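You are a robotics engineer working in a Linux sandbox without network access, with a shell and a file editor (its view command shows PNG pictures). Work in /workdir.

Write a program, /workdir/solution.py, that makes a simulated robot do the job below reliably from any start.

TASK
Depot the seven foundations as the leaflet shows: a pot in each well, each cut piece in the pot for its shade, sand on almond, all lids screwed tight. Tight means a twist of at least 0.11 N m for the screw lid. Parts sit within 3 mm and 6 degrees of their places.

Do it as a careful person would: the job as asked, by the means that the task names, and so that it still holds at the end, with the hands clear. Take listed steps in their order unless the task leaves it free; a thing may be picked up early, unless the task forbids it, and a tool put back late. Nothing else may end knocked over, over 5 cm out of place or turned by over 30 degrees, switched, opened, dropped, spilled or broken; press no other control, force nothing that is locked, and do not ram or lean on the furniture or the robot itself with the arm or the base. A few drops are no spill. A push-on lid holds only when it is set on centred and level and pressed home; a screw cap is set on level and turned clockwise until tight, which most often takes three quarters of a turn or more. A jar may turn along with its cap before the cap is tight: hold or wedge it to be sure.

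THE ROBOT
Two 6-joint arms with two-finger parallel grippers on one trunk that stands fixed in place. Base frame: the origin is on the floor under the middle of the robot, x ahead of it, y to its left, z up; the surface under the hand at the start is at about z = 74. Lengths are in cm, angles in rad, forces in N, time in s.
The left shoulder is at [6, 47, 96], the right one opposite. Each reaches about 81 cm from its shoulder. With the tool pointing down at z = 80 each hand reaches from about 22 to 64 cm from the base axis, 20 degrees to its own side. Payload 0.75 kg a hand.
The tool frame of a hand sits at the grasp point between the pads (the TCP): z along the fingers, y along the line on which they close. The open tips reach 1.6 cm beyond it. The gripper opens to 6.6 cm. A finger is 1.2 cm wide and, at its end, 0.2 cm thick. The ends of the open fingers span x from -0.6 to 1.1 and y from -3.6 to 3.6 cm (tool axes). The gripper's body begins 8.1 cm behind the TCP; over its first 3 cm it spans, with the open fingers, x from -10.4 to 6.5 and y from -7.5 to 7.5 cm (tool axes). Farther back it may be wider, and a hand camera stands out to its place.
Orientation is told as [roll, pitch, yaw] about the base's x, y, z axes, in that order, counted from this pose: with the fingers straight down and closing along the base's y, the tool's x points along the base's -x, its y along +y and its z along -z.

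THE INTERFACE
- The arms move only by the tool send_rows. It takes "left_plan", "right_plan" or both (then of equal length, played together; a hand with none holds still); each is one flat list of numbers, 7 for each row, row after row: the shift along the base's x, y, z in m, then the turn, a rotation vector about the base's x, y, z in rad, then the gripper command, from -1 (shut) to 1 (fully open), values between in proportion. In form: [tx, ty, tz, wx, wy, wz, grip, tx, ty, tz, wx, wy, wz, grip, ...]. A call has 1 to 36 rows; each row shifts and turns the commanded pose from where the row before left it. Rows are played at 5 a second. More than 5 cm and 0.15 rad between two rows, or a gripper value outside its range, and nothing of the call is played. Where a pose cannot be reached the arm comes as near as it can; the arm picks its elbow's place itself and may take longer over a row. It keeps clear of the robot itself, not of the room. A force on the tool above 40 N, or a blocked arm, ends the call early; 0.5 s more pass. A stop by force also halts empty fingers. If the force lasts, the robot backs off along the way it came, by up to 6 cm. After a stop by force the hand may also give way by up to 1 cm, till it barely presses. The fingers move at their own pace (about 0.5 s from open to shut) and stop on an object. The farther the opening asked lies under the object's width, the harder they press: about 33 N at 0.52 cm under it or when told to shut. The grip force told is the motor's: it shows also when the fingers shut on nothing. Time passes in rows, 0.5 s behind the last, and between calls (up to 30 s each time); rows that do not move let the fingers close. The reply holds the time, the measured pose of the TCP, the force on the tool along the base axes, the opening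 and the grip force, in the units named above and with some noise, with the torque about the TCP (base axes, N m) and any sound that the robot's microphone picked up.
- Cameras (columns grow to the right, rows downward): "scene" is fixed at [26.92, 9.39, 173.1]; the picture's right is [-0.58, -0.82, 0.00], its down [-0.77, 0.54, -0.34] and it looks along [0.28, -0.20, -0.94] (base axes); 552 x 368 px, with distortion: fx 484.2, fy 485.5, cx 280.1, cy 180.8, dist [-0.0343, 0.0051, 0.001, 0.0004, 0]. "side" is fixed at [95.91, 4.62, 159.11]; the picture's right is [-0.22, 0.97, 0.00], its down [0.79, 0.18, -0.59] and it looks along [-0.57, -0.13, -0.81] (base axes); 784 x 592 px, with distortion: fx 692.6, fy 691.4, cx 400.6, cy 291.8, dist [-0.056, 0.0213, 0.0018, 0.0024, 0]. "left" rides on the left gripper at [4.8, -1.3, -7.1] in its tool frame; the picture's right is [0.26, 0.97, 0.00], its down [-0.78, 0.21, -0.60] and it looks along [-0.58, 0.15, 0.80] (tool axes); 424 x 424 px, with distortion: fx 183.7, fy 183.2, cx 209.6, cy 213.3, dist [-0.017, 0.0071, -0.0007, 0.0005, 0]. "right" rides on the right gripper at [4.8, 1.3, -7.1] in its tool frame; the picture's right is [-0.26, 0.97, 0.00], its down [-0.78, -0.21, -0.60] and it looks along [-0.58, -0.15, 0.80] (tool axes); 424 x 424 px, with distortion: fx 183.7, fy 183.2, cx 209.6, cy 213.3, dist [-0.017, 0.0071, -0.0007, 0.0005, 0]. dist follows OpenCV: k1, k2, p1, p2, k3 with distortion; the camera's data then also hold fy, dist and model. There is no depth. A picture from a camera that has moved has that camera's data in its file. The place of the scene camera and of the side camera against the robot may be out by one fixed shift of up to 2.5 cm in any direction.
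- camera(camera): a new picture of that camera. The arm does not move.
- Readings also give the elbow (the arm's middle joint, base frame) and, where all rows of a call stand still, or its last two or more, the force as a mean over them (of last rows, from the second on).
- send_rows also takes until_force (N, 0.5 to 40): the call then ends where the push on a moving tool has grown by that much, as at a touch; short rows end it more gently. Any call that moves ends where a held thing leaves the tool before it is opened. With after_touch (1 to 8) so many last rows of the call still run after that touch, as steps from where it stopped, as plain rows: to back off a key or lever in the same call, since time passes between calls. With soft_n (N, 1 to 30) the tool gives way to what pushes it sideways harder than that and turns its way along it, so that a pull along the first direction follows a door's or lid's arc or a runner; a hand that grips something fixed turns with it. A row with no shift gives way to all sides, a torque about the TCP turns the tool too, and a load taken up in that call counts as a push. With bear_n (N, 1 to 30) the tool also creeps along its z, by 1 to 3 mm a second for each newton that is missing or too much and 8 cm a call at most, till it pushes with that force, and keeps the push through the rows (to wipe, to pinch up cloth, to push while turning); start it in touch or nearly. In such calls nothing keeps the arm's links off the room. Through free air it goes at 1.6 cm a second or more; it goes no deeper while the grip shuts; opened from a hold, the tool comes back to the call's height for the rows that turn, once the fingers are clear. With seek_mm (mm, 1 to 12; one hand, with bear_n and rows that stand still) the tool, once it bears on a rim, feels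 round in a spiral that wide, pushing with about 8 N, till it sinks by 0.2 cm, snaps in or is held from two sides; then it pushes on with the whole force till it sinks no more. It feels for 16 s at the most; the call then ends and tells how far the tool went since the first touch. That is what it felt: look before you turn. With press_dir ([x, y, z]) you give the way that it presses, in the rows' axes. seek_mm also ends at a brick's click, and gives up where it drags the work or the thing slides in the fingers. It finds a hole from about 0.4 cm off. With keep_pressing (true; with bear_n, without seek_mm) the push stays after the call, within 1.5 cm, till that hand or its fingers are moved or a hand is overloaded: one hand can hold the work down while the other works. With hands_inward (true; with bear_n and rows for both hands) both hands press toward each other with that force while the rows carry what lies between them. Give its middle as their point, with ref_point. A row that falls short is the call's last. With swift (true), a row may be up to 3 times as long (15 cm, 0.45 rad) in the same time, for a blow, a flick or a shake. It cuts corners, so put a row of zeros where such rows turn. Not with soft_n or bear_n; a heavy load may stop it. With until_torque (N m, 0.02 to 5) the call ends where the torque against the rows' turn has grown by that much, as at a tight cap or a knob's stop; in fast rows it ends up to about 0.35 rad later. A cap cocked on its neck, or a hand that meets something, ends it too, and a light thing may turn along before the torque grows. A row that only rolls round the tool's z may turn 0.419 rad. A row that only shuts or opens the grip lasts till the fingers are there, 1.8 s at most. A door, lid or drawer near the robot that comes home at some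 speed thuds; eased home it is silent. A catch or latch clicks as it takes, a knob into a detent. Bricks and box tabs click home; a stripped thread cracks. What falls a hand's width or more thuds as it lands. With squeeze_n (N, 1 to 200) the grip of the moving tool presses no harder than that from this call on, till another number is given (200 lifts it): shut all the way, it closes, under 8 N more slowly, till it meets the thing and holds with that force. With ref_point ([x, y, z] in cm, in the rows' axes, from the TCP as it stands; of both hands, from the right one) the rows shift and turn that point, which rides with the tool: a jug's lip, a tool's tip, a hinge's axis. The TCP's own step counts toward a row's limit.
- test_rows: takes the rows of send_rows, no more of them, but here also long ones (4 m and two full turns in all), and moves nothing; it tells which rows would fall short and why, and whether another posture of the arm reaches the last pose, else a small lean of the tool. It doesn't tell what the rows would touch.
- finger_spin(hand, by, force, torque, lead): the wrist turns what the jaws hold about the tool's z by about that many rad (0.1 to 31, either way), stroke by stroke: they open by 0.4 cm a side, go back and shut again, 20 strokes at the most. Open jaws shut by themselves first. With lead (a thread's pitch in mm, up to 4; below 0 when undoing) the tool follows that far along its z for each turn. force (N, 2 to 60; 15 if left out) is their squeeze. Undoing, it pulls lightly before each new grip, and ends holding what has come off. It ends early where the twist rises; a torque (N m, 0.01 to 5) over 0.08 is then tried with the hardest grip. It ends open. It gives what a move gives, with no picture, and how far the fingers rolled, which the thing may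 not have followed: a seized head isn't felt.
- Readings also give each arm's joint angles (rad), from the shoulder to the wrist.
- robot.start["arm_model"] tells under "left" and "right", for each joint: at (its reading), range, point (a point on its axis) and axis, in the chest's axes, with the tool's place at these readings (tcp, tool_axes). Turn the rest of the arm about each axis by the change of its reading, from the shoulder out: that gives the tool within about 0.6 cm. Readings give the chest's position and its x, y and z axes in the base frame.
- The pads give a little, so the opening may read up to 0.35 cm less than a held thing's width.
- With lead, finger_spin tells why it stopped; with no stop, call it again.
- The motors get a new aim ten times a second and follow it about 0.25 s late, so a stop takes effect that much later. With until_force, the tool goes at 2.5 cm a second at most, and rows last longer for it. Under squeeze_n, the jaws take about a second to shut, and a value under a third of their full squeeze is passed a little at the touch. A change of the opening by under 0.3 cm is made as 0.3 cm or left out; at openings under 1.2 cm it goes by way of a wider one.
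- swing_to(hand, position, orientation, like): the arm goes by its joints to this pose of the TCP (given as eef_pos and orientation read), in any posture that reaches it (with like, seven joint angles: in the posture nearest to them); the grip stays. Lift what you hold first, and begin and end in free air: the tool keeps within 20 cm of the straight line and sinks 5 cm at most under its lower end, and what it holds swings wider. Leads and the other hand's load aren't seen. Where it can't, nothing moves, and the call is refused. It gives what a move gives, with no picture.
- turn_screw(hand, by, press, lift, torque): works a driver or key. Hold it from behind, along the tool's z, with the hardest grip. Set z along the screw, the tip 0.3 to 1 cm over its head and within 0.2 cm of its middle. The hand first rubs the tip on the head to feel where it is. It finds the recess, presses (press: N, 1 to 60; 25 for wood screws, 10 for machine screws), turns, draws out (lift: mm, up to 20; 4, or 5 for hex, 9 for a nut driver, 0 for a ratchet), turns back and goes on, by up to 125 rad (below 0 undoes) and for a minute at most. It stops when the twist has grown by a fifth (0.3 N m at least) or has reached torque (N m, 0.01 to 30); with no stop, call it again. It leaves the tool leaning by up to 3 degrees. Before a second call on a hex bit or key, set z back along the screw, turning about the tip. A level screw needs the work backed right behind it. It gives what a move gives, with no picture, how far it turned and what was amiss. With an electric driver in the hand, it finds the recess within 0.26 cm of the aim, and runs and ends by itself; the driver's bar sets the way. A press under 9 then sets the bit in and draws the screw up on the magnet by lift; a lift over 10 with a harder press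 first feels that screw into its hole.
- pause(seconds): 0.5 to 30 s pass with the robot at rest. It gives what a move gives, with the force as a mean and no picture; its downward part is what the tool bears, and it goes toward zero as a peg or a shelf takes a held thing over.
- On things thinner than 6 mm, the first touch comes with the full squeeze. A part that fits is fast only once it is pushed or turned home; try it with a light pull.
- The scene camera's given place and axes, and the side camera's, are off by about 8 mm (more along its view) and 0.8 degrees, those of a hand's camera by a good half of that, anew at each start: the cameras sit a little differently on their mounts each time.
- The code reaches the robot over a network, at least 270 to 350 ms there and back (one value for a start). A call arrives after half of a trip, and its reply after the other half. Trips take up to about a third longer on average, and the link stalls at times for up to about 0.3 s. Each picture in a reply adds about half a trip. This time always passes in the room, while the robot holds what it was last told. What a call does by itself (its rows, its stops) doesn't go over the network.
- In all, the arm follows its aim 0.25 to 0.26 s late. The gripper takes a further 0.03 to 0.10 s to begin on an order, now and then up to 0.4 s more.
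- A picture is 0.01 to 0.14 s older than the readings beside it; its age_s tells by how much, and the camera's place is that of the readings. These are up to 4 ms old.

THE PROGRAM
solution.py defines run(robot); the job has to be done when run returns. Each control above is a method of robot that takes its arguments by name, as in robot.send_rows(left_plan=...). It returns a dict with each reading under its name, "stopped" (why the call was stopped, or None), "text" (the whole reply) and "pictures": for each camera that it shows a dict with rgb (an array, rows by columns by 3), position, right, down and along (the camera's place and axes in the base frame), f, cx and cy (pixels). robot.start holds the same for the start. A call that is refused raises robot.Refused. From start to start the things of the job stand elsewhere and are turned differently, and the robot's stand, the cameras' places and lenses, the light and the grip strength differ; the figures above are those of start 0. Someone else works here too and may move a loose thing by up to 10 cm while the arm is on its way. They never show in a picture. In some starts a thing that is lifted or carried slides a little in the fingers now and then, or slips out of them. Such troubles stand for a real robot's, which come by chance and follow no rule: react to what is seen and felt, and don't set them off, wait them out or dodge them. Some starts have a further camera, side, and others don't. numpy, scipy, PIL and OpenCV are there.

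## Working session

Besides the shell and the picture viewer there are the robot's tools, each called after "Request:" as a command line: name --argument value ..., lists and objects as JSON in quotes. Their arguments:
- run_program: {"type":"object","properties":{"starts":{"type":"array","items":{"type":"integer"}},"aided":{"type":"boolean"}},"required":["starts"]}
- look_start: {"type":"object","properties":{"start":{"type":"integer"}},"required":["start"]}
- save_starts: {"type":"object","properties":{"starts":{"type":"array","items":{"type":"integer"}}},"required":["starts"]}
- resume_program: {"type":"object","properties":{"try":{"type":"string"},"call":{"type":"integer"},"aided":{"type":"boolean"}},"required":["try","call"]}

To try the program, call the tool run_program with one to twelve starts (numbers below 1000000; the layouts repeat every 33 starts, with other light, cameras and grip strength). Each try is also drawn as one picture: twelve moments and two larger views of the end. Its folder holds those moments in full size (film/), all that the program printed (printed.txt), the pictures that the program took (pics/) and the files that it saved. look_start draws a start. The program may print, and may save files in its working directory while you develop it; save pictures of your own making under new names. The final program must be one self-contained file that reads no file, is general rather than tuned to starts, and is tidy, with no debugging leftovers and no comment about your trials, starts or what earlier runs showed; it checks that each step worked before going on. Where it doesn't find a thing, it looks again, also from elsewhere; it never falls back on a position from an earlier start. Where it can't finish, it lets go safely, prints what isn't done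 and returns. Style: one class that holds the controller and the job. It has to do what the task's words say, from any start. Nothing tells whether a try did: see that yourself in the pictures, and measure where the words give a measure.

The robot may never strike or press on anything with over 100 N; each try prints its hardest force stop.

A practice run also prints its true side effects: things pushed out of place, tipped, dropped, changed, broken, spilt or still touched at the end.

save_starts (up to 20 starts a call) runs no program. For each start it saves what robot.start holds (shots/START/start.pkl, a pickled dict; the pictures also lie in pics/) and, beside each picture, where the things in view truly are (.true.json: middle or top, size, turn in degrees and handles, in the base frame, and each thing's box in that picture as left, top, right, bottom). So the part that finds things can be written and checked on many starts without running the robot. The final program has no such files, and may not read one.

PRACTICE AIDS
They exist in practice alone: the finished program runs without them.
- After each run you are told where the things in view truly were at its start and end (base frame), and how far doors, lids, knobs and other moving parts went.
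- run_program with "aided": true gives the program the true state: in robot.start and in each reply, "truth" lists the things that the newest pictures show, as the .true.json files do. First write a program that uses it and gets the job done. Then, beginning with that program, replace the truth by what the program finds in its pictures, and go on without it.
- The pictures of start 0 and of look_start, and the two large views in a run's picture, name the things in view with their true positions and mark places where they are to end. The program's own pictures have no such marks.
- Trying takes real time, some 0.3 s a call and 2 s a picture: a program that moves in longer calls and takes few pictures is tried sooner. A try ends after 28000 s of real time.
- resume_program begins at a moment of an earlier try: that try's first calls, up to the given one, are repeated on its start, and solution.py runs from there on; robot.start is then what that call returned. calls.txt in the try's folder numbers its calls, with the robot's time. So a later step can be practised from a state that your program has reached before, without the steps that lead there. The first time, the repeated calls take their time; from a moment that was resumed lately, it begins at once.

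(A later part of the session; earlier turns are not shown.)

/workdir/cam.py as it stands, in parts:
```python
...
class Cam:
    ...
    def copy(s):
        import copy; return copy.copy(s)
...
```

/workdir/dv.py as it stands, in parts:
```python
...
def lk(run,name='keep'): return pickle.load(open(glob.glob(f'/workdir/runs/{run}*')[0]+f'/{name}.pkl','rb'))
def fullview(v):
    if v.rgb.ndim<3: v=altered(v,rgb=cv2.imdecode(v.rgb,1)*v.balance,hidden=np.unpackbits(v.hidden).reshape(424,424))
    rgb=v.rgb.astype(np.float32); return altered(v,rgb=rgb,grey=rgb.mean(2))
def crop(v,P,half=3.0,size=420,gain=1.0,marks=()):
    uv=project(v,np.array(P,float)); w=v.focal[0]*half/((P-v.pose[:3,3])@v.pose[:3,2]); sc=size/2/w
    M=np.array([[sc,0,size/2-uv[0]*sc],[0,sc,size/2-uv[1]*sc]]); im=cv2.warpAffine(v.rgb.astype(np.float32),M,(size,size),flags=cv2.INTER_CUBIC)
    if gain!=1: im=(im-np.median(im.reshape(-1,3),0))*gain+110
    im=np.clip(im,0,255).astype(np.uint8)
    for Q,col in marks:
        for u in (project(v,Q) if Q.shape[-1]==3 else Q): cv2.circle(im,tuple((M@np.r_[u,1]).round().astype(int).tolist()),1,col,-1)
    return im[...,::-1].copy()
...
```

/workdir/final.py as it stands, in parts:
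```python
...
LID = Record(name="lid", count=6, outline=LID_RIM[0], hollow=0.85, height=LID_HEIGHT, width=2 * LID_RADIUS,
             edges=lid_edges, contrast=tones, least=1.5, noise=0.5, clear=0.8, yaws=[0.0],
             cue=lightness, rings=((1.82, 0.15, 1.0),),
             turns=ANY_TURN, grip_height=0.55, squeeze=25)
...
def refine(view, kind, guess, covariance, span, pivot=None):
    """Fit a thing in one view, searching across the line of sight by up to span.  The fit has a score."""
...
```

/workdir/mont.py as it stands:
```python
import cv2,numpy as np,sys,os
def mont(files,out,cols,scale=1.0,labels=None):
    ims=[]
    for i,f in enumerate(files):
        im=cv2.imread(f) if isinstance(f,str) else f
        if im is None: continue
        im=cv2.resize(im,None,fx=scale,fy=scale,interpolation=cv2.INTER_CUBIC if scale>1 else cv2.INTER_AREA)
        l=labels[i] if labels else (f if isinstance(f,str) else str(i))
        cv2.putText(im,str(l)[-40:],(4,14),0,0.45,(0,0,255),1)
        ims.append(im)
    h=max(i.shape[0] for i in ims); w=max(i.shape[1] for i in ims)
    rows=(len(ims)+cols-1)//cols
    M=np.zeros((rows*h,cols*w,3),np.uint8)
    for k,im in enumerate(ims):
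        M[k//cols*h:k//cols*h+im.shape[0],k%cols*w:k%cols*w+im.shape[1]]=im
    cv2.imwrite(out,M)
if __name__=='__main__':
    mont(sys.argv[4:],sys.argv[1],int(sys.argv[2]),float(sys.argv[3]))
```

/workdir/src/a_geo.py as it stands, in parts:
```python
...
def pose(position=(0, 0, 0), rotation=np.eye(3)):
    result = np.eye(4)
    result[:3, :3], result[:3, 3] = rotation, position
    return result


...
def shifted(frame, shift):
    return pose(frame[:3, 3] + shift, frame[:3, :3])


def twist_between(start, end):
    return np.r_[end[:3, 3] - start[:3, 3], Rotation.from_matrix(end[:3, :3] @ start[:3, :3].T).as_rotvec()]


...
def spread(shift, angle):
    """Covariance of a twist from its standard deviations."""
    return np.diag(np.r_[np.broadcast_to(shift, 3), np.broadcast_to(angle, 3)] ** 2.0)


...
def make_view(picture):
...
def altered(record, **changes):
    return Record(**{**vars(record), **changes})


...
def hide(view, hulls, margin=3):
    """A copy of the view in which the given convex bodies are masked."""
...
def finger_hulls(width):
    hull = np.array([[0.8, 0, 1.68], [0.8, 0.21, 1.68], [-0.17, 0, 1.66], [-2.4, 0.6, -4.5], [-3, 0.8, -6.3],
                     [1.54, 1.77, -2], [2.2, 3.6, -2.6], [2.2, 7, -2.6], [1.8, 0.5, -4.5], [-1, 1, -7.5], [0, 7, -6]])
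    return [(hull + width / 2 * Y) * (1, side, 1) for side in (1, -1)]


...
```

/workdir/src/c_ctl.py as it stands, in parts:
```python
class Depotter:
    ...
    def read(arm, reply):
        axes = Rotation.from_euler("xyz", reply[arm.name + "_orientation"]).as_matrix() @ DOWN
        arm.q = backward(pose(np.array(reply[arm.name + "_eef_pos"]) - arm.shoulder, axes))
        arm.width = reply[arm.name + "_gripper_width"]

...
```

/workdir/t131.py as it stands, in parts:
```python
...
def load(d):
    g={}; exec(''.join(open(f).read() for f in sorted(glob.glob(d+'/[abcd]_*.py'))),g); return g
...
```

```bash
cd /workdir && cat runs/045_start216/out.txt | cut -c1-170 | grep -v '^      [0-9]\.[0-9]*:' | head -120; cat > t136.py <<'P'
from dv import *
import sys,re
d=glob.glob('runs/'+sys.argv[1]+'*')[0]
K=pickle.load(open(d+'/keep.pkl','rb')); E=[s for s in K['stat'] if s[1]=='ease']; t=open(d+'/out.txt').read()
for tries,call in re.findall(r'hover .* tries (\d+) call (\d+)',t):
    tries,call=int(tries),int(call); M=np.array([s[3] for s in E if call-tries<=s[0]<=call]); k=max(1,len(M)//38)
    print(call,len(M)); 
    for n,v in (('x',M[::k,0]),('y',M[::k,1]),('z',-M[::k,2])): print('  ',n,' '.join(f'{x*100:3.0f}' for x in v))
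P
python t136.py 045
```

```text
pick lid left -28 [-14.1   7.9  74.9] call 438
   sight 1.38 [ 0.02 -0.01 -0.03] 61
   grip 3.58 22.4 [-0.14  0.14 -0.24] 53.6
BIAS 0 [0.24, 0.0] TRUE -1,0
   hold 1.63 [-0.02  0.02  0.  ]
   feel 0.5 -0.114 [0.3, -1.0, 5.9]
   hold 1.19 [ 0.06 -0.02 -0.  ]
   hold 1.1 [-0.   -0.02 -0.  ]
   hold 1.14 [-0.03  0.06 -0.  ]
   hold 1.08 [ 0.13  0.06 -0.  ]
   hold 1.06 [ 0.03 -0.02 -0.  ]
   hold 1.16 [-0.03  0.05 -0.  ]
   hold 1.12 [ 0.14  0.07 -0.  ]
   hold 1.19 [-0.03  0.05 -0.  ]
   hold 1.09 [ 0.14  0.07 -0.  ]
   hold 1.15 [ 0.14  0.07 -0.  ]
   hold 1.16 [ 0.14  0.07 -0.  ]
   hold 1.11 [ 0.14  0.07 -0.  ]
   hold 1.13 [ 0.14  0.07 -0.  ]
   hold 1.05 [ 0.06 -0.03 -0.  ]
   hold 1.18 [-0.03  0.06 -0.  ]
   hold 1.02 [ 0.07 -0.04 -0.  ]
   hold 1.12 [-0.03  0.05 -0.  ]
   hold 1.12 [-0.03  0.05 -0.  ]
   hold 1.19 [-0.03  0.06 -0.  ]
   hold 1.12 [-0.05  0.07 -0.  ]
   hold 1.2 [-0.05  0.07  0.  ]
   hold 0.99 [-0.05  0.06 -0.  ]
   hold 0.95 [ 0.1   0.03 -0.  ]
   hold 1.05 [-0.06  0.06  0.  ]
   hold 0.99 [ 0.07  0.06 -0.  ]
   hold 0.9 [ 0.09 -0.03 -0.  ]
   hold 0.88 [ 0.09 -0.03 -0.  ]
   hover [-0.02 -0.23  0.39 -0.06  0.06  0.08] tries 175 call 631
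   hold 1.17 [ 0.1   0.02 -0.  ]
   let go [-0.12 -0.31  0.04 -0.   -0.   -0.01] 4.4 0.0
   piece cocoa piece 3 [1.0, 0.78, 0.74, 0.87] [0.27] [-0.22 -0.28] pot [ 0.02 -0.01] TRUE -
LOST cocoa piece  [-5.26 19.41 82.49] 2.52 call 648
search cocoa piece left [-0.2  15.46 75.72]
found cocoa piece [-2.4  4.1 76. ] 0 1.81
pick cocoa piece left -28 [-2.4  4.1 76. ] call 659
   sight 0.81 [-0.7   0.06 -0.01] 146
   NO GRIP True 0.0 [-0.03 -0.   -0.12]
pick cocoa piece left -28 [-3.1  4.1 76. ] call 669
   sight 0.53 [-0.14  0.04  0.01] 96
LOST cocoa piece  [-3.92  4.2  80.5 ] 4.7 call 671
search cocoa piece left [-3.1   4.14 75.99]
found cocoa piece [-3.4  2.6 76. ] 0 1.84
pick cocoa piece left -28 [-3.4  2.6 76. ] call 679
   sight 0.77 [ 0.24 -0.17 -0.  ] 140
   replan
pick cocoa piece left -28 [-3.1  2.4 76. ] call 681
   sight 0.58 [ 0.   -0.19  0.01] 123
LOST cocoa piece  [-3.87  2.59 80.46] 4.8 call 683
search cocoa piece left [-3.12  2.44 75.99]
found cocoa piece [-3.2 -9.7 76. ] 0 1.94
pick cocoa piece right -40 [-3.2 -9.7 76. ] call 691
   sight 0.5 [ 0.56 -0.62  0.01] 138
LOST cocoa piece  [-4.33 -9.79 80.29] 4.7 call 694
search cocoa piece right [-3.24 -9.7  75.99]
found cocoa piece [ -2.8 -14.8  76. ] 0 1.95
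pick cocoa piece right -40 [ -2.8 -14.8  76. ] call 704
   sight 0.72 [ 0.03 -0.02  0.01] 129
LOST cocoa piece  [ -3.72 -14.58  80.1 ] 4.82 call 707
search cocoa piece right [ -2.77 -14.82  75.99]
found cocoa piece [ -2.8 -14.8  76. ] 0 2.14
pick cocoa piece right -49 [ -2.8 -14.8  76. ] call 717
   sight 0.69 [-0.44 -0.03  0.01] 151
LOST cocoa piece  [ -3.8  -14.23  80.06] 4.82 call 720
search cocoa piece right [ -2.76 -14.8   75.99]
found cocoa piece [ -2.8 -14.8  76. ] 0 2.1
relay [-12.3  -3.   74.8] -37.0 0.0
pick lid right 0 [-15.7 -15.2  74.8] call 730
   sight 1.3 [-0.02  0.08 -0.13] 109
   grip 3.61 22.7 [0.02 0.03 0.07] 33.2
   hold 1.57 [0.03 0.02 0.  ]
   let go [-0.05 -0.05 -0.03 -0.    0.    0.  ] 4.4 0.0
pick lid left -28 [-12.3  -2.9  74.8] call 741
   sight 1.27 [-0.08 -0.03 -0.05] 56
   grip 3.58 22.3 [ 0.03 -0.02 -0.12] 52.6
BIAS 1 [0.15, 0.0] TRUE 0,1
   hold 1.65 [ 0.02 -0.05  0.  ]
   feel 0.5 -0.198 [-5.6, 4.8, 5.3]
   hold 1.24 [ 0.03 -0.04 -0.  ]
   hold 1.27 [ 0.03 -0.03 -0.  ]
   hold 1.24 [ 0.04 -0.03 -0.  ]
   hold 1.21 [ 0.04 -0.03 -0.  ]
   hover [ 0.01  0.15 -0.09  0.01  0.    0.  ] tries 18 call 779
   let go [-0.01 -0.01  0.01 -0.   -0.   -0.  ] 4.4 0.1
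   rest 1.78 [ 0.    0.07 -0.52 -0.02 -0.02] TRUE -1,0
   strokes left 15 0.75 call 784
      lid 1.57 [ 0.04  0.06 -0.   -0.01 -0.01] TRUE -1,0
      release 20 [0.06 0.04 0.03]
      lid 1.55 [-0.04 -0.06  0.08 -0.   -0.01] TRUE 0,1
      release 13 [0.02 0.04 0.06]
      lid 1.57 [ 0.01  0.    0.06 -0.01 -0.01] TRUE 0,1
      release 7 [0.01 0.05 0.03]
      lid 1.53 [-0.02  0.06  0.07 -0.   -0.01] TRUE -1,1
      release 6 [0.03 0.03 0.05]
      lid 1.58 [-0.01 -0.01  0.06 -0.01  0.01] TRUE -1,1
      again [0.25 0.26 0.18]
      release 20 [0.04 0.06 0.07]
   screwed 1.47 0.01 True TRUE -1,1 call 903
pick lid right -28 [-19.6 -21.6  74.1] call 903
   sight 1.68 [ 0.01  0.1  -0.12] 40
   grip 3.6 22.4 [0.06 0.04 0.08] 40.7
BIAS 2 [0.1, 0.12] TRUE 0,0
   hold 1.79 [ 0.01  0.02 -0.  ]
   feel 0.5 -0.127 [-1.9, -1.5, 6.4]
   hold 1.37 [ 0.06  0.03 -0.  ]
   hold 1.38 [-0.02 -0.02 -0.  ]
   hold 1.32 [ 0.06  0.02 -0.  ]
   hold 1.4 [ 0.05  0.03 -0.  ]
   hold 1.34 [ 0.06  0.03 -0.  ]
   hold 1.37 [ 0.04  0.03 -0.  ]
   hold 1.4 [ 0.05  0.03 -0.  ]
   hover [ 0.15  0.07 -0.12 -0.01  0.01 -0.  ] tries 40 call 961
   let go [ 0.07 -0.05 -0.01 -0.   -0.01  0.  ] 4.4 0.0
   rest 1.85 [ 0.02  0.   -0.51  0.01  0.  ] TRUE -2,0
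REDO [-0.23 -0.03]
631 150
   x   8   6   6   9 -13 -13   5   9  11  12  -9 -12  14   9  -2  -2  -3  -4  -1   0  -2  -2  -1  -1  12  13  18  19   9   8  18  18  15  12  10 -39 -38 -32 -35 -31 -13   5 -11  -8  -2  -1 -15 -11 -12 -11
   y  -3  -5   7  -4   0   0  10  10   5   4   2   1   6   6   5   4   7   6   4   4   4   2   5   4  13  12   3   2  14  14   5   4   6  12  14 -16 -27 -31 -30 -24 -16   5 -29 -24 -40 -20 -14   6   8   6
   z  25  18  22  11  13  15  15  15  15  17  19  20  10  12  11   9   9   9   9  10  10   9  10  10  10  12  14  16  18  19  20  22  24  26  30  41  52  55  60  64  66  60  56  55  57  58  57  62  57  56
779 17
   x   0   3   3  -1   9 -16 -10  -9   5   7   7   2   2   2   2   2  -2
   y  -7 -10 -11 -14  -1  12   5   6   1   1   2   4   5   6   6   5  -3
   z  27  20  20  20  26  31  26  26  20  19  18  17  16  15  13  11   5
961 36
   x -14 -14 -14 -12 -10 -12   3   3  -2  -4  -3  -2  -2  -1   0   1   1   4   4   6   7   7   7   4   3   3   3  -1  -4  -1  -3   2   3   3   3   6
   y  -2  -5  -5  -5  -4   8   5   1   5   1   1   2   2   2   3   2   2   2   1   2   1   1  -0  -1  -2  -3  -3   0   0  -1  -6 -11 -11 -10 -10  -1
   z  38  38  37  35  33  25  18  23  22  23  22  20  17  16  14  13  13  12  12  12  11  10  10  10  10  10  10   9  10   9   9   6   4   5   5   2
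1064 18
   x  -2  -0  -1  -2  -3  -4  -4  -1   7   5  -8  -6  -7  -6  -7  -8  -5   3
   y  -3  -3  -4  -5  -6  -4  -3  -5   8   7  -7  -0  -0   1   1   1   5   1
   z  26  24  25  25  26  26  24  23  15  16  26  20  19  17  12   8   2   2
1224 42
   x   1   1   1   3   2   2   2   2   3   4   3   2   1   1  -0  -0  -0  -2  -2  -3  -4  -7  -7  -6  -7  -5  -5  -5  -5  -6  -4  -2  -1  -1  -1  -4  -3  -1  -1  -1  -1  -3
   y  -7  -7  -6   1   1   2   3   4   5   5   5   3   2   2   1   1   1   1  -0   0   0  -2  -2  -3  -4  -4  -4  -4  -4  -3  -4  -3  -3  -3  -3  -2   1   1   1   0   0  -2
   z  41  39  37  33  32  32  30  29  25  24  24  23  22  21  20  20  19  18  17  16  13  13  13  12  12  11  11  11  10  10  10   8   8   8   8   6   7   7   7   7   7   6
```

```bash
cd /workdir && cat src/b_obj.py | sed -n 1,341p
```

```text
# ---------------------------------------------------------------- the loose things
# Each thing's frame lies in the middle of its underside, with z along its axis.

POT_HALF, POT_SHOULDER, POT_HEIGHT, POT_FLOOR = 1.8, 1.7, 2.44, 0.52
LID_RADIUS, LID_HEIGHT, LID_PITCH = 1.85, 1.1, 0.32
LID_START, LID_END = 0.38, 0.68  # how far the lid reaches over the neck when set on and when tight
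TIGHT = 0.11  # N m
GIVE = 0.03  # by so much the hand gives, unread, when it rests on something
SKID = 0.08  # by so much the fingertips move outward as they come to rest on something
FREE_TURN = 5.3  # about so far a lid turns before it begins to bind
PIECE_RADIUS, PIECE_Z = 0.9, 81.1
CENTRED = 0.12  # a piece that lies farther than this from the middle of its pot is slid there
POT_BODY = rounded_rectangle((-1.815, 1.815, -1.815, 1.815), 0.42, 0.3)
LID_RIM, LID_TOP, LID_WINDOW = circle(1.855, 64), circle(1.835, 64), circle(1.413, 44)
PIECE_RIM = circle(0.89, 40)
LANDMARK_SLACK = spread((0.01, 0.01, 0.5), 0.05)  # a piece seen from above tells little of height and tilt


def neck_edges(eye):
    """The far top and the near foot of the neck, and the near top and the far foot of its bore."""
    rings = ((1.53, 2.46, -1, -1), (1.535, 1.89, -1, 1), (1.28, 2.48, 1, 1), (1.315, 1.77, 1, -1))
    edges = [(ring_edges(circle(radius, 44), height, bright), bright * near) for radius, height, bright, near in rings]
    return np.concatenate([ring[side * facing(ring, eye) > 0] for ring, side in edges])


def pot_edges(eye):
    return np.concatenate([silhouette(POT_BODY, 0.09, POT_SHOULDER, eye), neck_edges(eye)])


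def ring_edges(outline, height, bright):
    points, normals = outline
    return np.c_[points + height * Z, np.cross(Z, normals), bright * normals]


def lid_edges(eye):
    """The near foot and the far top of the dark skirt, and the clear window in the top."""
    foot, top, window = ring_edges(LID_RIM, 0.09, 1), ring_edges(LID_TOP, 1.0, 1), ring_edges(LID_WINDOW, LID_HEIGHT, -1)
    return np.concatenate([foot[facing(foot, eye) > 0.15], top[facing(top, eye) < 0.1], window])


def piece_edges(height, eye):
    return silhouette(PIECE_RIM, 0.05, height - 0.03, eye)


def face_edges(height, eye):
    """The part of a piece's top edge behind which its side does not show."""
    edges = ring_edges(PIECE_RIM, height - 0.03, 1)
    return edges[facing(edges, eye) < 0.1]


def blueness(rgb):
    return rgb @ np.float32([-1.3, 0, 2.0])


def tint(rgb):
    return rgb @ np.float32([-2.3, 0, 2.6])


def lightness(rgb):
    return rgb @ np.float32([0.2, 0.3, 0.5])


def tones(rgb):
    """All three colours, with the dark ones drawn apart."""
    return 60 * np.log(np.maximum(rgb, 0) + 25)


def warmth(rgb):
    return 150 * (rgb[..., 0] - rgb[..., 2]) / (rgb.mean(-1) + 25)


# A kind of thing: its shape (hollow is the share of its outline within which it does not stand), how it looks
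# (rings are radius, softness and weight of its round edges from above) and how it is gripped (turns are the
# hand's possible yaws about it).
ANY_TURN = np.radians(np.arange(-180, 180, 10))
UPRIGHT = np.radians(np.arange(0, 64, 3))
OVERHEAD = -np.radians([28, 31, 34, 37, 40, 43, 46, 49, 25, 22])  # leans that put the hand's camera above its fingertips
POT = Record(name="pot", count=6, outline=POT_BODY[0], hollow=0.1, height=POT_HEIGHT, width=2 * POT_HALF,
             edges=pot_edges, contrast=blueness, least=1.0, noise=0.5, clear=0.68, yaws=np.radians(np.arange(0, 90, 7.5)),
             cue=blueness, rings=((1.6, 0.15, -0.5), (2.0, 0.25, -0.3), (1.15, 0.15, 0.4)),
             turns=np.radians([0, 90, 180, 270]), grip_height=1.27, squeeze=12)
LID = Record(name="lid", count=6, outline=LID_RIM[0], hollow=0.85, height=LID_HEIGHT, width=2 * LID_RADIUS,
             edges=lid_edges, contrast=tones, least=1.5, noise=0.5, clear=0.8, yaws=[0.0],
             cue=lightness, rings=((1.82, 0.15, 1.0),),
             turns=ANY_TURN, grip_height=0.55, squeeze=25)
PIECES = [Record(name=shade + " piece", count=1, outline=PIECE_RIM[0], hollow=0.1, height=height, width=2 * PIECE_RADIUS,
                 edges=partial(piece_edges, height), contrast=tones, least=1.5, noise=0.7, clear=0.75, yaws=[0.0],
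                 cue=warmth, rings=((0.9, 0.15, -1.0),),
                 turns=ANY_TURN, grip_height=height - 0.35, squeeze=3)
          for shade, height in zip(SHADES, 1.04 - 0.025 * np.arange(7))]


def make_thing(kind, frame, loose=True):
    return Record(kind=kind, pose=frame, loose=loose, failures=0)


def hull_of(kind, frame):
    return carry(frame, np.r_[kind.outline, kind.outline + kind.height * Z])


def middle_of(kind, frame):
    return carry(frame, kind.height / 2 * Z)


def tilt_of(frame):
    return np.arccos(np.clip(frame[2, 2], -1, 1))


def yaw_of(frame):
    return np.arctan2(frame[1, 0] - frame[0, 1], frame[0, 0] + frame[1, 1])


def on_stick(thing):
    return thing.pose[2, 3] > RACK_Z + 3


def over_palette(point):
    return above_block(point[None], PALETTE, 999)[0] < 0.5


def tinted(view, kind):
    return altered(view, grey=kind.contrast(view.rgb).astype(np.float32))


def on_white(kind):
    """Against the white palette only its tint shows a pot."""
    return altered(kind, contrast=tint, cue=tint) if kind is POT else kind


def ground(points):
    """Height of the table or the fixture under the points."""
    def within(area):
        return above_block(points, area, 999) < 0

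    wells = np.any([within(area) for area in WELLS], 0)
    return np.select([within(RACK), wells, within(PALETTE), within(MAT)],
                     [RACK_Z, PALETTE_Z - WELL_DEPTH, PALETTE_Z, MAT_Z], TABLE_Z)


def resting(kind, position, yaw):
    """Pose in which a thing rests at this place: level, or aslant on an edge."""
    axes = turn(yaw * Z)
    foot = np.concatenate([part * kind.outline for part in np.linspace(0.96, kind.hollow, 10)]) @ axes.T
    foot[:, 2] = ground(foot + position)
    facets = ConvexHull(np.r_[foot, np.zeros((1, 3))]).equations
    planes = [(facet[:3], -facet[3] / facet[2]) for facet in facets if facet[2] > 0.1]
    normal, height = min(planes, key=lambda plane: plane[1])
    return pose((*position[:2], height), turn(np.cross(Z, normal)) @ axes)


def restings(kind, position, yaws, doubt):
    """The different ways in which a thing may rest at these yaws, if its place is known only within the doubt."""
    frames = []
    for shift, yaw in itertools.product(doubt * np.array([0 * X, X, -X, Y, -Y]), yaws):
        frame = shifted(resting(kind, position + shift, yaw), -shift)
        if all(misfit(frame, other) > 1 for other in frames):
            frames.append(frame)
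    return frames


def misfit(first, second):
    """How much two poses differ in height and tilt; from 1 on they rest in different ways."""
    return max(abs(first[2, 3] - second[2, 3]) / 0.35, norm(first[:3, 2] - second[:3, 2]) / 0.15)


def slope_field(view, kind):
    """Gradients as complex numbers, with all clear edges counting alike.

    A change of colour has no bright side, so its angle is doubled.  Returns the field and that factor.
    """
    down, right = np.gradient(cv2.GaussianBlur(view.grey, (0, 0), 1.0), axis=(0, 1))
    slopes = right + 1j * down
    if slopes.ndim == 3:
        field, power = (slopes ** 2).mean(2) / ((np.abs(slopes) ** 2).mean(2) + kind.least ** 2), 2
    else:
        field, power = slopes / (np.abs(slopes) + kind.least), 1
    return np.dstack([field.real, field.imag]).astype(np.float32) * (view.hidden == 0)[..., None], power


def agreement(views, kind, frames, shifts=np.zeros((1, 3))):
    """How well the thing's edges agree with the views, from -1 to 1, for each pose moved by each shift."""
    scores, counts = np.zeros((len(frames), len(shifts))), np.full((len(frames), 1), 5.0)
    for view in views:
        field, power = slope_field(view, kind)
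        for score, count, frame in zip(scores, counts, frames):
            _, pixels, normals, _ = edge_pixels(view, frame, kind.edges(carry(inv(frame), view.pose[:3, 3]))[::2])
            moves = project(view, middle_of(kind, frame) + shifts) - project(view, middle_of(kind, frame))
            slopes, normals = sample(field, pixels + moves[:, None], cv2.INTER_LINEAR), (normals @ (1, 1j)) ** power
            score += slopes[..., 0] @ normals.real + slopes[..., 1] @ normals.imag
            count += len(pixels)
    return scores / counts


def scan(views, kind, frames, shifts):
    """Of the given poses, each moved by each of the shifts, the one that agrees best with the views."""
    scores = agreement(views, kind, frames, shifts)
    which, where = np.unravel_index(scores.argmax(), scores.shape)
    return shifted(frames[which], shifts[where])


def square_of_shifts(span, first=X, second=Y, step=0.12):
    steps = np.arange(-span, span + step / 2, step)
    return (steps[:, None, None] * first + steps[:, None] * second).reshape(-1, 3)


def refine(view, kind, guess, covariance, span, pivot=None):
    """Fit a thing in one view, searching across the line of sight by up to span.  The fit has a score."""
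    view, pivot = tinted(view, kind), middle_of(kind, guess) if pivot is None else pivot
    start = scan([view], kind, [guess], square_of_shifts(span, *view.pose[:3, :2].T, 0.06))
    fit = fit_edges([view], kind.edges, guess, covariance, (2.5, 2, 1.5, 1.5), pivot, kind.least, kind.noise,
                    np.r_[(start - guess)[:3, 3], 0, 0, 0])
    return altered(fit, score=fit.share + agreement([view], kind, [fit.pose])[0, 0])


def measure(views, kind, position, span):
    """Fit a thing that stands within span of the position.  Returns the best fit."""
    kind = on_white(kind) if over_palette(position) else kind
    views, fits = [tinted(view, kind) for view in views], []
    for frame in restings(kind, position, kind.yaws[::4], span):
        frame = scan(views, kind, [frame @ pose(rotation=turn(yaw * Z)) for yaw in kind.yaws], square_of_shifts(span))
        for _ in range(2):
            guess = min(restings(kind, frame[:3, 3], [yaw_of(frame)], 0.25), key=partial(misfit, frame))
            guess = shifted(guess, (middle_of(kind, frame) - middle_of(kind, guess)) * (1, 1, 0))
            aslant = tilt_of(guess) > 0.02
            lean, reaches = (0.07, (5, 4, 3, 2, 1.5, 1.5)) if aslant else (0.004, (3, 2, 1.5))
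            fit = fit_edges(views, kind.edges, guess, spread((0.3, 0.3, 0.06), (lean, lean, 0.1)), reaches,
                            middle_of(kind, guess), kind.least, kind.noise)
            frame = fit.pose
        fits.append(altered(fit, score=fit.share + agreement(views, kind, [frame])[0, 0] - 0.03 * aslant))
    return max(fits, key=lambda fit: fit.score)


def view_weight(view, points):
    """How much a view counts at these points: the nearer and steeper it is, the more."""
    sight = points - view.pose[:3, 3]
    seen = in_sight(view, project(view, points)) & (sight @ view.pose[:3, 2] > 1)
    return seen * sight[..., 2] ** 4 / norm(sight, axis=-1) ** 6


def best_views(views, point, count):
    return sorted(views, key=lambda view: -view_weight(view, point[None])[0])[:count]


def find_neck(views, kind, frame):
    """Fit the neck of a pot that stands in its well.  The fit has a score."""
    neck, views = altered(kind, edges=neck_edges), [tinted(view, kind) for view in views]
    fit = fit_edges(views, neck_edges, frame, spread((0.06, 0.06, 0.03), 0.003), (2, 1.5, 1.5), least=kind.least)
    return altered(fit, score=fit.share + agreement(views, neck, [fit.pose])[0, 0])


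def find_face(views, kind, frame):
    """Fit the top of a piece that lies in its pot."""
    face, views = altered(kind, edges=partial(face_edges, kind.height)), [tinted(view, kind) for view in views]
    start = scan(views, face, [frame], square_of_shifts(0.42, step=0.06))
    return fit_edges(views, face.edges, frame, spread((0.3, 0.3, 0.02), 0.003), (2.5, 2, 1.5, 1.5), None,
                     kind.least, kind.noise, np.r_[(start - frame)[:3, 3], 0, 0, 0])


def find_lid(view, guess):
    """Fit a lid that sits on its pot."""
    return refine(view, LID, guess, spread((0.1, 0.1, 0.2), 0.03), 0.4)


def find_under(view, lid_pose, piece):
    """Fit the piece that shows through a lid's window."""
    window = hide(altered(view, hidden=0 * view.hidden), [carry(lid_pose, LID_WINDOW[0] * 0.9 + LID_HEIGHT * Z)], 0)
    return find_face([altered(view, hidden=1 - window.hidden)], piece.kind, piece.pose)


def ring_votes(views, kind, grid, step):
    """For each point of a level grid, how clearly the thing's round edges lie about it."""
    slopes, weights = 0, 1e-15
    for view in views:
        tone = sample(kind.cue(view.rgb).astype(np.float32), project(view, grid), cv2.INTER_LINEAR)
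        slope, weight = np.dstack(np.gradient(cv2.GaussianBlur(tone, (0, 0), 1.0))), view_weight(view, grid)
        slopes = slopes + slope * (weight / (norm(slope, axis=2) + 0.7 * kind.least))[..., None]
        weights = weights + weight
    offsets = np.dstack(np.mgrid[-18:19, -18:19]) * step
    distance = norm(offsets, axis=2) + 1e-9
    profile = sum(gain * np.exp(-0.5 * ((distance - radius) / soft) ** 2) / (radius * soft)
                  for radius, soft, gain in kind.rings)
    kernels = offsets * (profile / distance)[..., None] * step ** 2 / (2 * np.pi) ** 1.5
    return sum(cv2.filter2D(slopes[..., axis] / weights, -1, kernels[..., axis]) for axis in (0, 1))


def detect(views, kind, near=None, step=0.15):
    """Fits of all that looks like this kind of thing, the clearest first.

    They are sought all over the table and the mat, or else near a given point and there also on the fixture.
    """
    grids = [plane_grid(WORK_AREA, support + 0.9 * kind.height, step) for support in (TABLE_Z, MAT_Z, PALETTE_Z, RACK_Z)]
    spots = plane_grid(WORK_AREA, TABLE_Z, step).reshape(-1, 3)
    palette, rack, leaflet = (gap.reshape(grids[0].shape[:2]) < 0.4 * kind.width for gap in (
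        above_block(spots, PALETTE, 99), above_block(spots, RACK, 99), from_leaflet(spots) + 3))
    zones = [~(palette | rack | leaflet)] * 2
    if near is not None:
        zones = [zone & (norm(grids[0][..., :2] - near[:2], axis=2) < 15) for zone in (*zones, palette, rack)]
    looks = kind, kind, on_white(kind), on_white(kind)
    votes = np.max([ring_votes(views, look, grid, step) * zone for look, grid, zone in zip(looks, grids, zones)], 0)
    peaks = (votes == cv2.dilate(votes, np.ones((27, 27)))) & (votes > 0.2)
    fits = []
    for vote, spot in sorted(zip(votes[peaks], grids[0][peaks]), key=lambda peak: -peak[0])[:14]:
        fit = measure(best_views(views, spot, 3), kind, spot, 0.7)
        fits.append(altered(fit, score=fit.score + 2 * vote))
    return sorted((fit for fit in fits if fit.score > kind.clear + 0.95), key=lambda fit: -fit.score)


# ---------------------------------------------------------------- room for the hand

def grip_pose(kind, yaw, lean):
    """Pose of the tool in the frame of the thing that it grips."""
    return pose(kind.grip_height * Z, pointing(yaw, lean)) @ pose((-0.25 - 0.35 * np.sin(lean), 0, -TIP[2]))


def hand_points(width):
    """Points on the surface of the fingers, the camera and the gripper's body, in the tool's frame."""
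    depth, across, outward = (part.ravel() for part in np.meshgrid(
        [0, 0.4, 0.8, 1.3, 2, 3, 4, 5.5, 7, 8.5, 9.7], np.linspace(0, 1, 4), [0, 1]))
    finger = np.c_[-0.17 - 0.364 * depth + across * (0.96 + 0.57 * depth),
                   width / 2 + 0.1 * depth + outward * (0.21 + 0.33 * depth), TIP[2] - depth]
    body = np.array([(x, y, z) for z, count in ((-8.1, 13), (-13, 7))
                     for x in np.linspace(-10.4, 6.5, count) for y in np.linspace(-7.5, 7.5, count)])
    camera = np.array([[6.5, y, -6.8] for y in (-3, 0, 3)])
    return np.r_[finger, finger * (1, -1, 1), camera, body[(body[:, 0] > -6) | (np.abs(body[:, 1]) < 5.1)]]


OPEN_HAND = hand_points(OPEN)


def from_thing(points, kind, frame):
    local = carry(inv(frame), points)
    if kind is POT:
        return above_block(local, (-POT_HALF, POT_HALF, -POT_HALF, POT_HALF), kind.height)
    return above_post(local, np.zeros(2), kind.width / 2, kind.height)


def from_leaflet(points):
    """Distance from the room that the leaflet may take up behind the rack."""
    return np.maximum((17.5 + 0.25 * (points[:, 2] - TABLE_Z) - points[:, 0]), np.abs(points[:, 1] + 1) - 24)
```

```bash
cd /workdir && cat dv.py; sed -n 1,110p src/a_geo.py; grep -n "^def " src/a_geo.py
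```

```text
import pickle,time,sys,glob
exec(open('/workdir/src/a_geo.py').read())
for _f in sorted(glob.glob('/workdir/src/[bcd]_*.py')): _src=globals().get('_src','')+open(_f).read()
exec(_src)
from mont import mont
from tr import truth
np.set_printoptions(precision=2,suppress=True,linewidth=220)
def lk(run,name='keep'): return pickle.load(open(glob.glob(f'/workdir/runs/{run}*')[0]+f'/{name}.pkl','rb'))
def fullview(v):
    if v.rgb.ndim<3: v=altered(v,rgb=cv2.imdecode(v.rgb,1)*v.balance,hidden=np.unpackbits(v.hidden).reshape(424,424))
    rgb=v.rgb.astype(np.float32); return altered(v,rgb=rgb,grey=rgb.mean(2))
def crop(v,P,half=3.0,size=420,gain=1.0,marks=()):
    uv=project(v,np.array(P,float)); w=v.focal[0]*half/((P-v.pose[:3,3])@v.pose[:3,2]); sc=size/2/w
    M=np.array([[sc,0,size/2-uv[0]*sc],[0,sc,size/2-uv[1]*sc]]); im=cv2.warpAffine(v.rgb.astype(np.float32),M,(size,size),flags=cv2.INTER_CUBIC)
    if gain!=1: im=(im-np.median(im.reshape(-1,3),0))*gain+110
    im=np.clip(im,0,255).astype(np.uint8)
    for Q,col in marks:
        for u in (project(v,Q) if Q.shape[-1]==3 else Q): cv2.circle(im,tuple((M@np.r_[u,1]).round().astype(int).tolist()),1,col,-1)
    return im[...,::-1].copy()
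def overlay(v,E,T=np.eye(4),sc=3,box=None,reach=2):
    im=cv2.resize(np.clip(v.rgb,0,255).astype(np.uint8),None,fx=sc,fy=sc,interpolation=cv2.INTER_CUBIC)
    pts,pix,nr,seen=edge_pixels(v,T,E); off,ok=find_steps(v.grey,pix,nr,reach,3)
    for u,n,o,k in zip(pix,nr,off,ok):
        a=tuple(((u+.5)*sc-.5).round().astype(int).tolist())
        cv2.circle(im,a,1,(0,255,0) if k else (255,0,0),-1)
        if k: cv2.line(im,a,tuple(((u+n*o*6+.5)*sc-.5).round().astype(int).tolist()),(255,0,255),1)
    if box: im=im[box[1]*sc:box[3]*sc,box[0]*sc:box[2]*sc]
    return im[...,::-1].copy()
NAMES=['cocoa','chestnut','amber','toffee','honey','almond','sand']
def survey(s,run='012'):
    K=pickle.load(open(f'/workdir/runs/{run}_start{s}/keep.pkl','rb')); T=K['truth']
    org=np.mean([np.array(t['centre'])-(9.6,STICK_Y[NAMES.index(t['name'].split()[1])],0) for t in T if 'cut' in t['name']],0)*(1,1,0)
    for t in T: t['p']=np.array(t.get('centre',t.get('top')))-org
    K['org']=org; K['views']=[fullview(v) for v in K['left']+K['right']]
    return K
def state_of(run,label):
    import io
    KINDS={k.name:k for k in (POT,LID,*PIECES)}
    class U(pickle.Unpickler):
        def persistent_load(s,n): return KINDS[n]
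    d=Depotter.__new__(Depotter); vars(d).update(U(io.BytesIO(lk(run)['ckpt'][label][1])).load()); return d
"""Depot seven foundations: pots into the palette's wells, pieces into the pots, lids screwed on.

Lengths are in cm and angles in rad.  A pose is a 4 x 4 matrix; a twist is a shift followed by a
rotation vector.  The work frame is the palette's: its origin lies under the middle of the row of
wells, y runs along the row and z is the height above the floor.
"""
import itertools
from functools import partial
from types import SimpleNamespace as Record

import cv2
import numpy as np
from numpy.linalg import inv, norm
from scipy.spatial import ConvexHull
from scipy.spatial.transform import Rotation

X, Y, Z = np.eye(3)
DOWN = np.diag([-1.0, 1.0, -1.0])

# The work place.
TABLE_Z, MAT_Z, PALETTE_Z, RACK_Z, STICK_Z = 74.0, 74.8, 76.0, 76.93, 81.2
TABLE_MIDDLE = np.array([48.0, 0.0])  # of the part that the arms reach, in the robot's base frame
WORK_AREA = (-23.0, 30.0, -50.0, 50.0)
MAT = (-15.2, 12.88, -28.05, 28.05)
PALETTE = (-4.62, 2.64, -18.62, 18.62)
RACK = (7.56, 11.75, -17.19, 17.19)
SWATCH = (-3.27, -2.29, 1.785)
WELL_Y = 6.3 * (2.5 - np.arange(6))
WELL_HALF, WELL_DEPTH = 1.865, 0.8
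WELLS = [(-WELL_HALF, WELL_HALF, y - WELL_HALF, y + WELL_HALF) for y in WELL_Y]
STICK_X, STICK_Y, STICK_RADIUS, SOCKET_RADIUS = 9.65, 5.0 * (3 - np.arange(7)), 0.99, 1.34
SHADES = ("cocoa", "chestnut", "amber", "toffee", "honey", "almond", "sand")

# The arms.  Joints: azimuth, shoulder, elbow, forearm roll, wrist pitch, spin.
UPPER_ARM, FOREARM, HAND = np.array([5.955, 0.0, 30.0]), 30.0, 19.97
REACH, FIRM_REACH, STEADY_REACH = 59.0, 56.5, 54.0  # of the wrist; near full stretch the arm is unsteady
PLATFORM, PLATFORM_Z = (-50.0, 18.0, -90.0, 90.0), 83.0  # the robot's own shelf, in its base frame
JOINT_LOW = np.array([-2.6, -1.6, 0.3, -2.9, 0.25, -2.82])
JOINT_HIGH = np.array([2.6, 1.17, 2.9, 2.9, 2.1, 2.82])
FRICTION_BAND = np.array([2.8, 13.0, 6.0, 2.5, 3.0, 3.0]) * 1e-3
SAG, SAG_DOUBT = np.array([0, 0.3, 0.4, 0.5, 0, 0]) * 1e-3, np.array([0.01, 0.15, 0.2, 1.0, 1.0, 0.01]) * 1e-3
AIM_DOUBT = np.array([0.4, 0.4, 0.6, 0.012, 0.012, 0.008])
AIM_JITTER = np.diag([0.04, 0.04, 0.04, 0.0015, 0.0015, 0.0015]) ** 2
ARM_ERROR = np.r_[[0.05] * 6, [2.5] * 3, 0.01, 0.01, 0.001, [0.1] * 3, [0.003] * 3]
LOCAL_ERROR = np.array([0.06, 0.06, 0.06, 0.005, 0.005, 0.003])
ERROR_PRIOR = np.diag(np.r_[ARM_ERROR, LOCAL_ERROR] ** 2)
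ROW_UNITS = np.array([100, 100, 100, 1, 1, 1])
OPEN = 6.6
TIP = np.array([0.31, 0.0, 1.66])
PARKED = np.block([[DOWN, np.c_[[28.0, 0.0, 2.0]]], [np.array([0, 0, 0, 1])]])  # in the shoulder's frame
MOUNT = {"left": (4.8, -1.27, -7.05, -0.544, -0.418, 1.264), "right": (4.8, 1.27, -7.05, -0.448, -0.583, 1.759)}
# Where the left hand looks from: x, y, z, and its yaw and lean in degrees.  The right hand mirrors it.
SURVEY = ((-13, 9, 93, 0, 0), (-17, 8, 90, -45, 10), (-8, 12, 88, -80, 10), (-4, 22, 92, -90, 0),
          (-19, 27, 93, -15, 0), (-4, 29, 93, -15, 0), (8, 27, 94, -20, 15), (-3, 12, 86, -10, 15))


# ---------------------------------------------------------------- poses and kinematics

def turn(vector):
    return cv2.Rodrigues(np.asarray(vector, float))[0]


def pose(position=(0, 0, 0), rotation=np.eye(3)):
    result = np.eye(4)
    result[:3, :3], result[:3, 3] = rotation, position
    return result


def carry(frame, points):
    return np.asarray(points, float) @ frame[:3, :3].T + frame[:3, 3]


def nudge(frame, twist, pivot=None):
    """The pose turned about the pivot (its own origin by default) and shifted."""
    pivot = frame[:3, 3] if pivot is None else pivot
    rotation = turn(twist[3:])
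    return pose(pivot + rotation @ (frame[:3, 3] - pivot) + twist[:3], rotation @ frame[:3, :3])


def shifted(frame, shift):
    return pose(frame[:3, 3] + shift, frame[:3, :3])


def twist_between(start, end):
    return np.r_[end[:3, 3] - start[:3, 3], Rotation.from_matrix(end[:3, :3] @ start[:3, :3].T).as_rotvec()]


def pointing(yaw, lean):
    """Tool axes with the fingers down, then leaning forward, then turned about the vertical."""
    return turn(yaw * Z) @ turn(-lean * Y) @ DOWN


def spread(shift, angle):
    """Covariance of a twist from its standard deviations."""
    return np.diag(np.r_[np.broadcast_to(shift, 3), np.broadcast_to(angle, 3)] ** 2.0)


def above_block(points, area, top):
    """Distance of points from a block that stands on the table."""
    gaps = np.c_[np.maximum(area[0] - points[:, 0], points[:, 0] - area[1]),
                 np.maximum(area[2] - points[:, 1], points[:, 1] - area[3]), points[:, 2] - top]
    return norm(np.maximum(gaps, 0), axis=1) + np.minimum(gaps.max(1), 0)


def above_post(points, centre, radius, top):
    gaps = np.c_[norm(points[:, :2] - centre[:2], axis=1) - radius, points[:, 2] - top]
    return norm(np.maximum(gaps, 0), axis=1) + np.minimum(gaps.max(1), 0)


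def forward(q):
59:def turn(vector):
63:def pose(position=(0, 0, 0), rotation=np.eye(3)):
69:def carry(frame, points):
73:def nudge(frame, twist, pivot=None):
80:def shifted(frame, shift):
84:def twist_between(start, end):
88:def pointing(yaw, lean):
93:def spread(shift, angle):
98:def above_block(points, area, top):
105:def above_post(points, centre, radius, top):
110:def forward(q):
120:def wrist_of(tool):
124:def arm_angles(wrist):
134:def backward(tool):
142:def jacobian(function, q):
149:def make_view(picture):
159:def altered(record, **changes):
163:def project(view, points):
175:def sample(image, pixels, method=cv2.INTER_CUBIC):
182:def in_sight(view, pixels, margin=3):
188:def hide(view, hulls, margin=3):
197:def white_balance(views):
204:def plane_grid(area, height, step):
212:def line_edge(start, end, bright, count, trim=0.05):
218:def rectangle_edges(area, height, inward, step, trim):
229:def circle(radius, count):
236:def rounded_rectangle(area, radius, step):
249:def silhouette(outline, low, high, eye, bright=-1):
261:def flanks(centre, radius, low, high, eye):
269:def resolved(edges, room, eye):
288:def rough_fixture_edges(eye):
292:def facing(edges, eye):
298:def clear_of_rack(edges, eye):
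305:def fixture_edges(eye):
317:def finger_edges(width):
329:def finger_hulls(width):
337:def edge_pixels(view, frame, edges):
349:def find_steps(image, pixels, normals, reach, least):
363:def pixel_gradients(view, points, pixels, normals, pivot):
369:def fit_edges(views, shape, frame, covariance, reaches, pivot=None, least=3.0, noise=0.5, twist=np.zeros(6)):
392:def find_fingers(views, mount):
401:def search_fixture(view, centre, span, yaws, tilts):
```

```bash
cd /workdir && grep -n "def make_view" -A9 src/a_geo.py && cat > t137.py <<'P'
from dv import *
import json
from PIL import Image
K=lk('045'); n=[x for x in K['notes'] if x[0]=='hold'][0]; v0=fullview(n[1]); rel0=inv(v0.pose)@n[3]
print('ref lid in cam',rel0[:3,3],'axis',rel0[:3,2]); tool_in_cam=inv(v0.pose)@n[1].tool
ims=[]
for name in ('449','453','455','462','469','477','484','491','498','505','512','520','527'):
    j=json.load(open(f'runs/044_start300/pics/{name}_left.json')); j['rgb']=np.array(Image.open(f'runs/044_start300/pics/{name}_left.png').convert('RGB'))
    v=make_view(j); cam=v.pose.copy()
    v=hide(altered(v,pose=inv(tool_in_cam)),finger_hulls(3.58),2); v=altered(v,pose=v0.pose)
    best=None
    for dz in np.arange(-.6,.61,.15):
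        f=refine(v,LID,shifted(n[3],dz*Z),spread((.3,.3,.08),0.03),0.8)
        if best is None or f.score>best.score: best=f
    f=refine(v,LID,best.pose,spread((.3,.3,.3),0.05),0.1)
    rel=inv(v.pose)@f.pose; w=cam@rel
    print(name,round(f.score,2),twist_between(n[3],f.pose)[:5],'base',w[:3,3],w[:3,2])
    ims.append(crop(v,f.pose[:3,3]+.5*Z,3.0,300))
cv2.imwrite('v/a.png',np.vstack([np.hstack(ims[:4]),np.hstack(ims[4:8]),np.hstack(ims[8:12])]))
P
python t137.py; grep -h "   feel" runs/04[12]*/out.txt runs/035*/out.txt | awk '{print $2, $3}' | sort -k2 -n | awk '{printf "%s:%s  ", $1, $2} END {print ""}'
```

```text
149:def make_view(picture):
150-    axes = np.array([picture["right"], picture["down"], picture["along"]], float).T
151-    u, _, vt = np.linalg.svd(axes)
152-    rgb = np.asarray(picture["rgb"], np.float32)
153-    return Record(pose=pose(picture["position"], u @ vt), rgb=rgb, grey=rgb.mean(2),
154-                  focal=np.array([picture["f"], picture.get("fy", picture["f"])]),
155-                  centre=np.array([picture["cx"], picture["cy"]]), lens=np.array(picture.get("dist", np.zeros(5))),
156-                  hidden=np.zeros(rgb.shape[:2], np.uint8))
157-
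158-
ref lid in cam [ 0.04 -1.53 10.49] axis [ 0.12  0.16 -0.98]
449 0.98 [ 0.24 -0.14 -0.14 -0.01 -0.  ] base [48.65  9.98 78.68] [0.02 0.06 1.  ]
453 1.05 [-0.11  0.08 -0.29  0.   -0.02] base [47.92  9.77 78.11] [0.   0.04 1.  ]
455 1.05 [ 0.24 -0.17 -0.19 -0.   -0.02] base [48.52  9.92 78.07] [-0.01  0.05  1.  ]
462 0.9 [ 0.27 -0.1  -0.15 -0.03  0.  ] base [48.33 10.1  77.53] [0.02 0.08 1.  ]
469 1.03 [ 0.24 -0.17 -0.24  0.01 -0.02] base [48.37 10.06 77.43] [0.   0.04 1.  ]
477 1.03 [ 0.24 -0.17 -0.17 -0.01 -0.01] base [48.46 10.08 77.47] [0.01 0.07 1.  ]
484 0.93 [ 0.3  -0.13 -0.02 -0.01 -0.02] base [48.45 10.07 77.56] [0.01 0.07 1.  ]
491 1.04 [ 0.21 -0.15 -0.22  0.01  0.01] base [48.34 10.07 77.28] [0.04 0.05 1.  ]
498 1.04 [ 0.27 -0.12 -0.11 -0.03 -0.01] base [48.46 10.07 77.38] [0.01 0.09 1.  ]
505 1.02 [ 0.24 -0.14 -0.21 -0.01  0.01] base [48.43 10.14 77.27] [0.04 0.07 1.  ]
512 1.0 [ 0.26 -0.08 -0.18 -0.02  0.01] base [48.59 10.01 77.49] [0.05 0.11 0.99]
520 1.03 [ 0.26 -0.1  -0.19 -0.02  0.01] base [48.61  9.95 77.56] [0.06 0.13 0.99]
527 0.99 [ 0.26 -0.04 -0.03 -0.01 -0.  ] base [48.58 10.03 77.69] [0.06 0.13 0.99]
0.5:-0.281  0.5:-0.25  0.5:-0.242  0.5:-0.233  0.5:-0.226  0.5:-0.217  0.5:-0.211  0.5:-0.185  0.5:-0.184  0.5:-0.183  0.5:-0.18  0.5:-0.18  0.5:-0.175  0.5:-0.169  0.5:-0.165  0.5:-0.164  0.5:-0.164  0.5:-0.163  0.5:-0.157  0.5:-0.157  0.5:-0.156  0.5:-0.155  0.5:-0.153  0.5:-0.151  0.5:-0.15  0.5:-0.148  0.5:-0.144  0.5:-0.14  0.5:-0.137  0.5:-0.137  0.5:-0.137  0.5:-0.135  0.5:-0.134  0.5:-0.134  0.5:-0.132  0.5:-0.128  0.5:-0.127  0.5:-0.125  0.5:-0.122  0.5:-0.12  0.5:-0.119  0.5:-0.117  0.5:-0.111  0.5:-0.109  0.5:-0.109  0.5:-0.105  0.5:-0.105  0.3:-0.1  0.5:-0.1  0.3:-0.098  0.3:-0.095  0.3:-0.091  0.3:-0.089  0.3:-0.088  0.3:-0.084  0.3:-0.084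  0.3:-0.083  0.3:-0.082  0.3:-0.08  0.3:-0.078  0.3:-0.077  0.3:-0.075  0.3:-0.074  0.3:-0.073  0.3:-0.065  0.3:-0.064  0.3:-0.06  0.3:-0.059  0.3:-0.058  0.3:-0.053  0.3:-0.052  0.3:-0.045  0.3:-0.045  0.3:-0.044  0.3:-0.043  0.3:-0.043  0.3:-0.038  0.3:-0.034  0.3:-0.033  0.3:-0.033  0.3:-0.031  0.3:-0.026  0.3:-0.017  0.3:-0.016  0.3:-0.016  0.3:-0.014  0.3:-0.014  0.3:-0.013  0.3:-0.005  0.3:-0.004  0.3:0.001  0.3:0.001  0.3:0.003  0.3:0.003  0.3:0.003  0.3:0.003  0.3:0.004  0.3:0.005  0.3:0.005  0.3:0.012  0.3:0.012  0.3:0.013  0.3:0.014  0.3:0.014  0.3:0.016  0.3:0.019  0.3:0.028  0.3:0.035  0.3:0.039  0.3:0.042  0.3:0.051  0.3:0.1  0.3:0.103  0.3:0.104  0.3:0.122  0.3:0.123  0.3:0.144  0.3:0.215  0.3:0.315  
```

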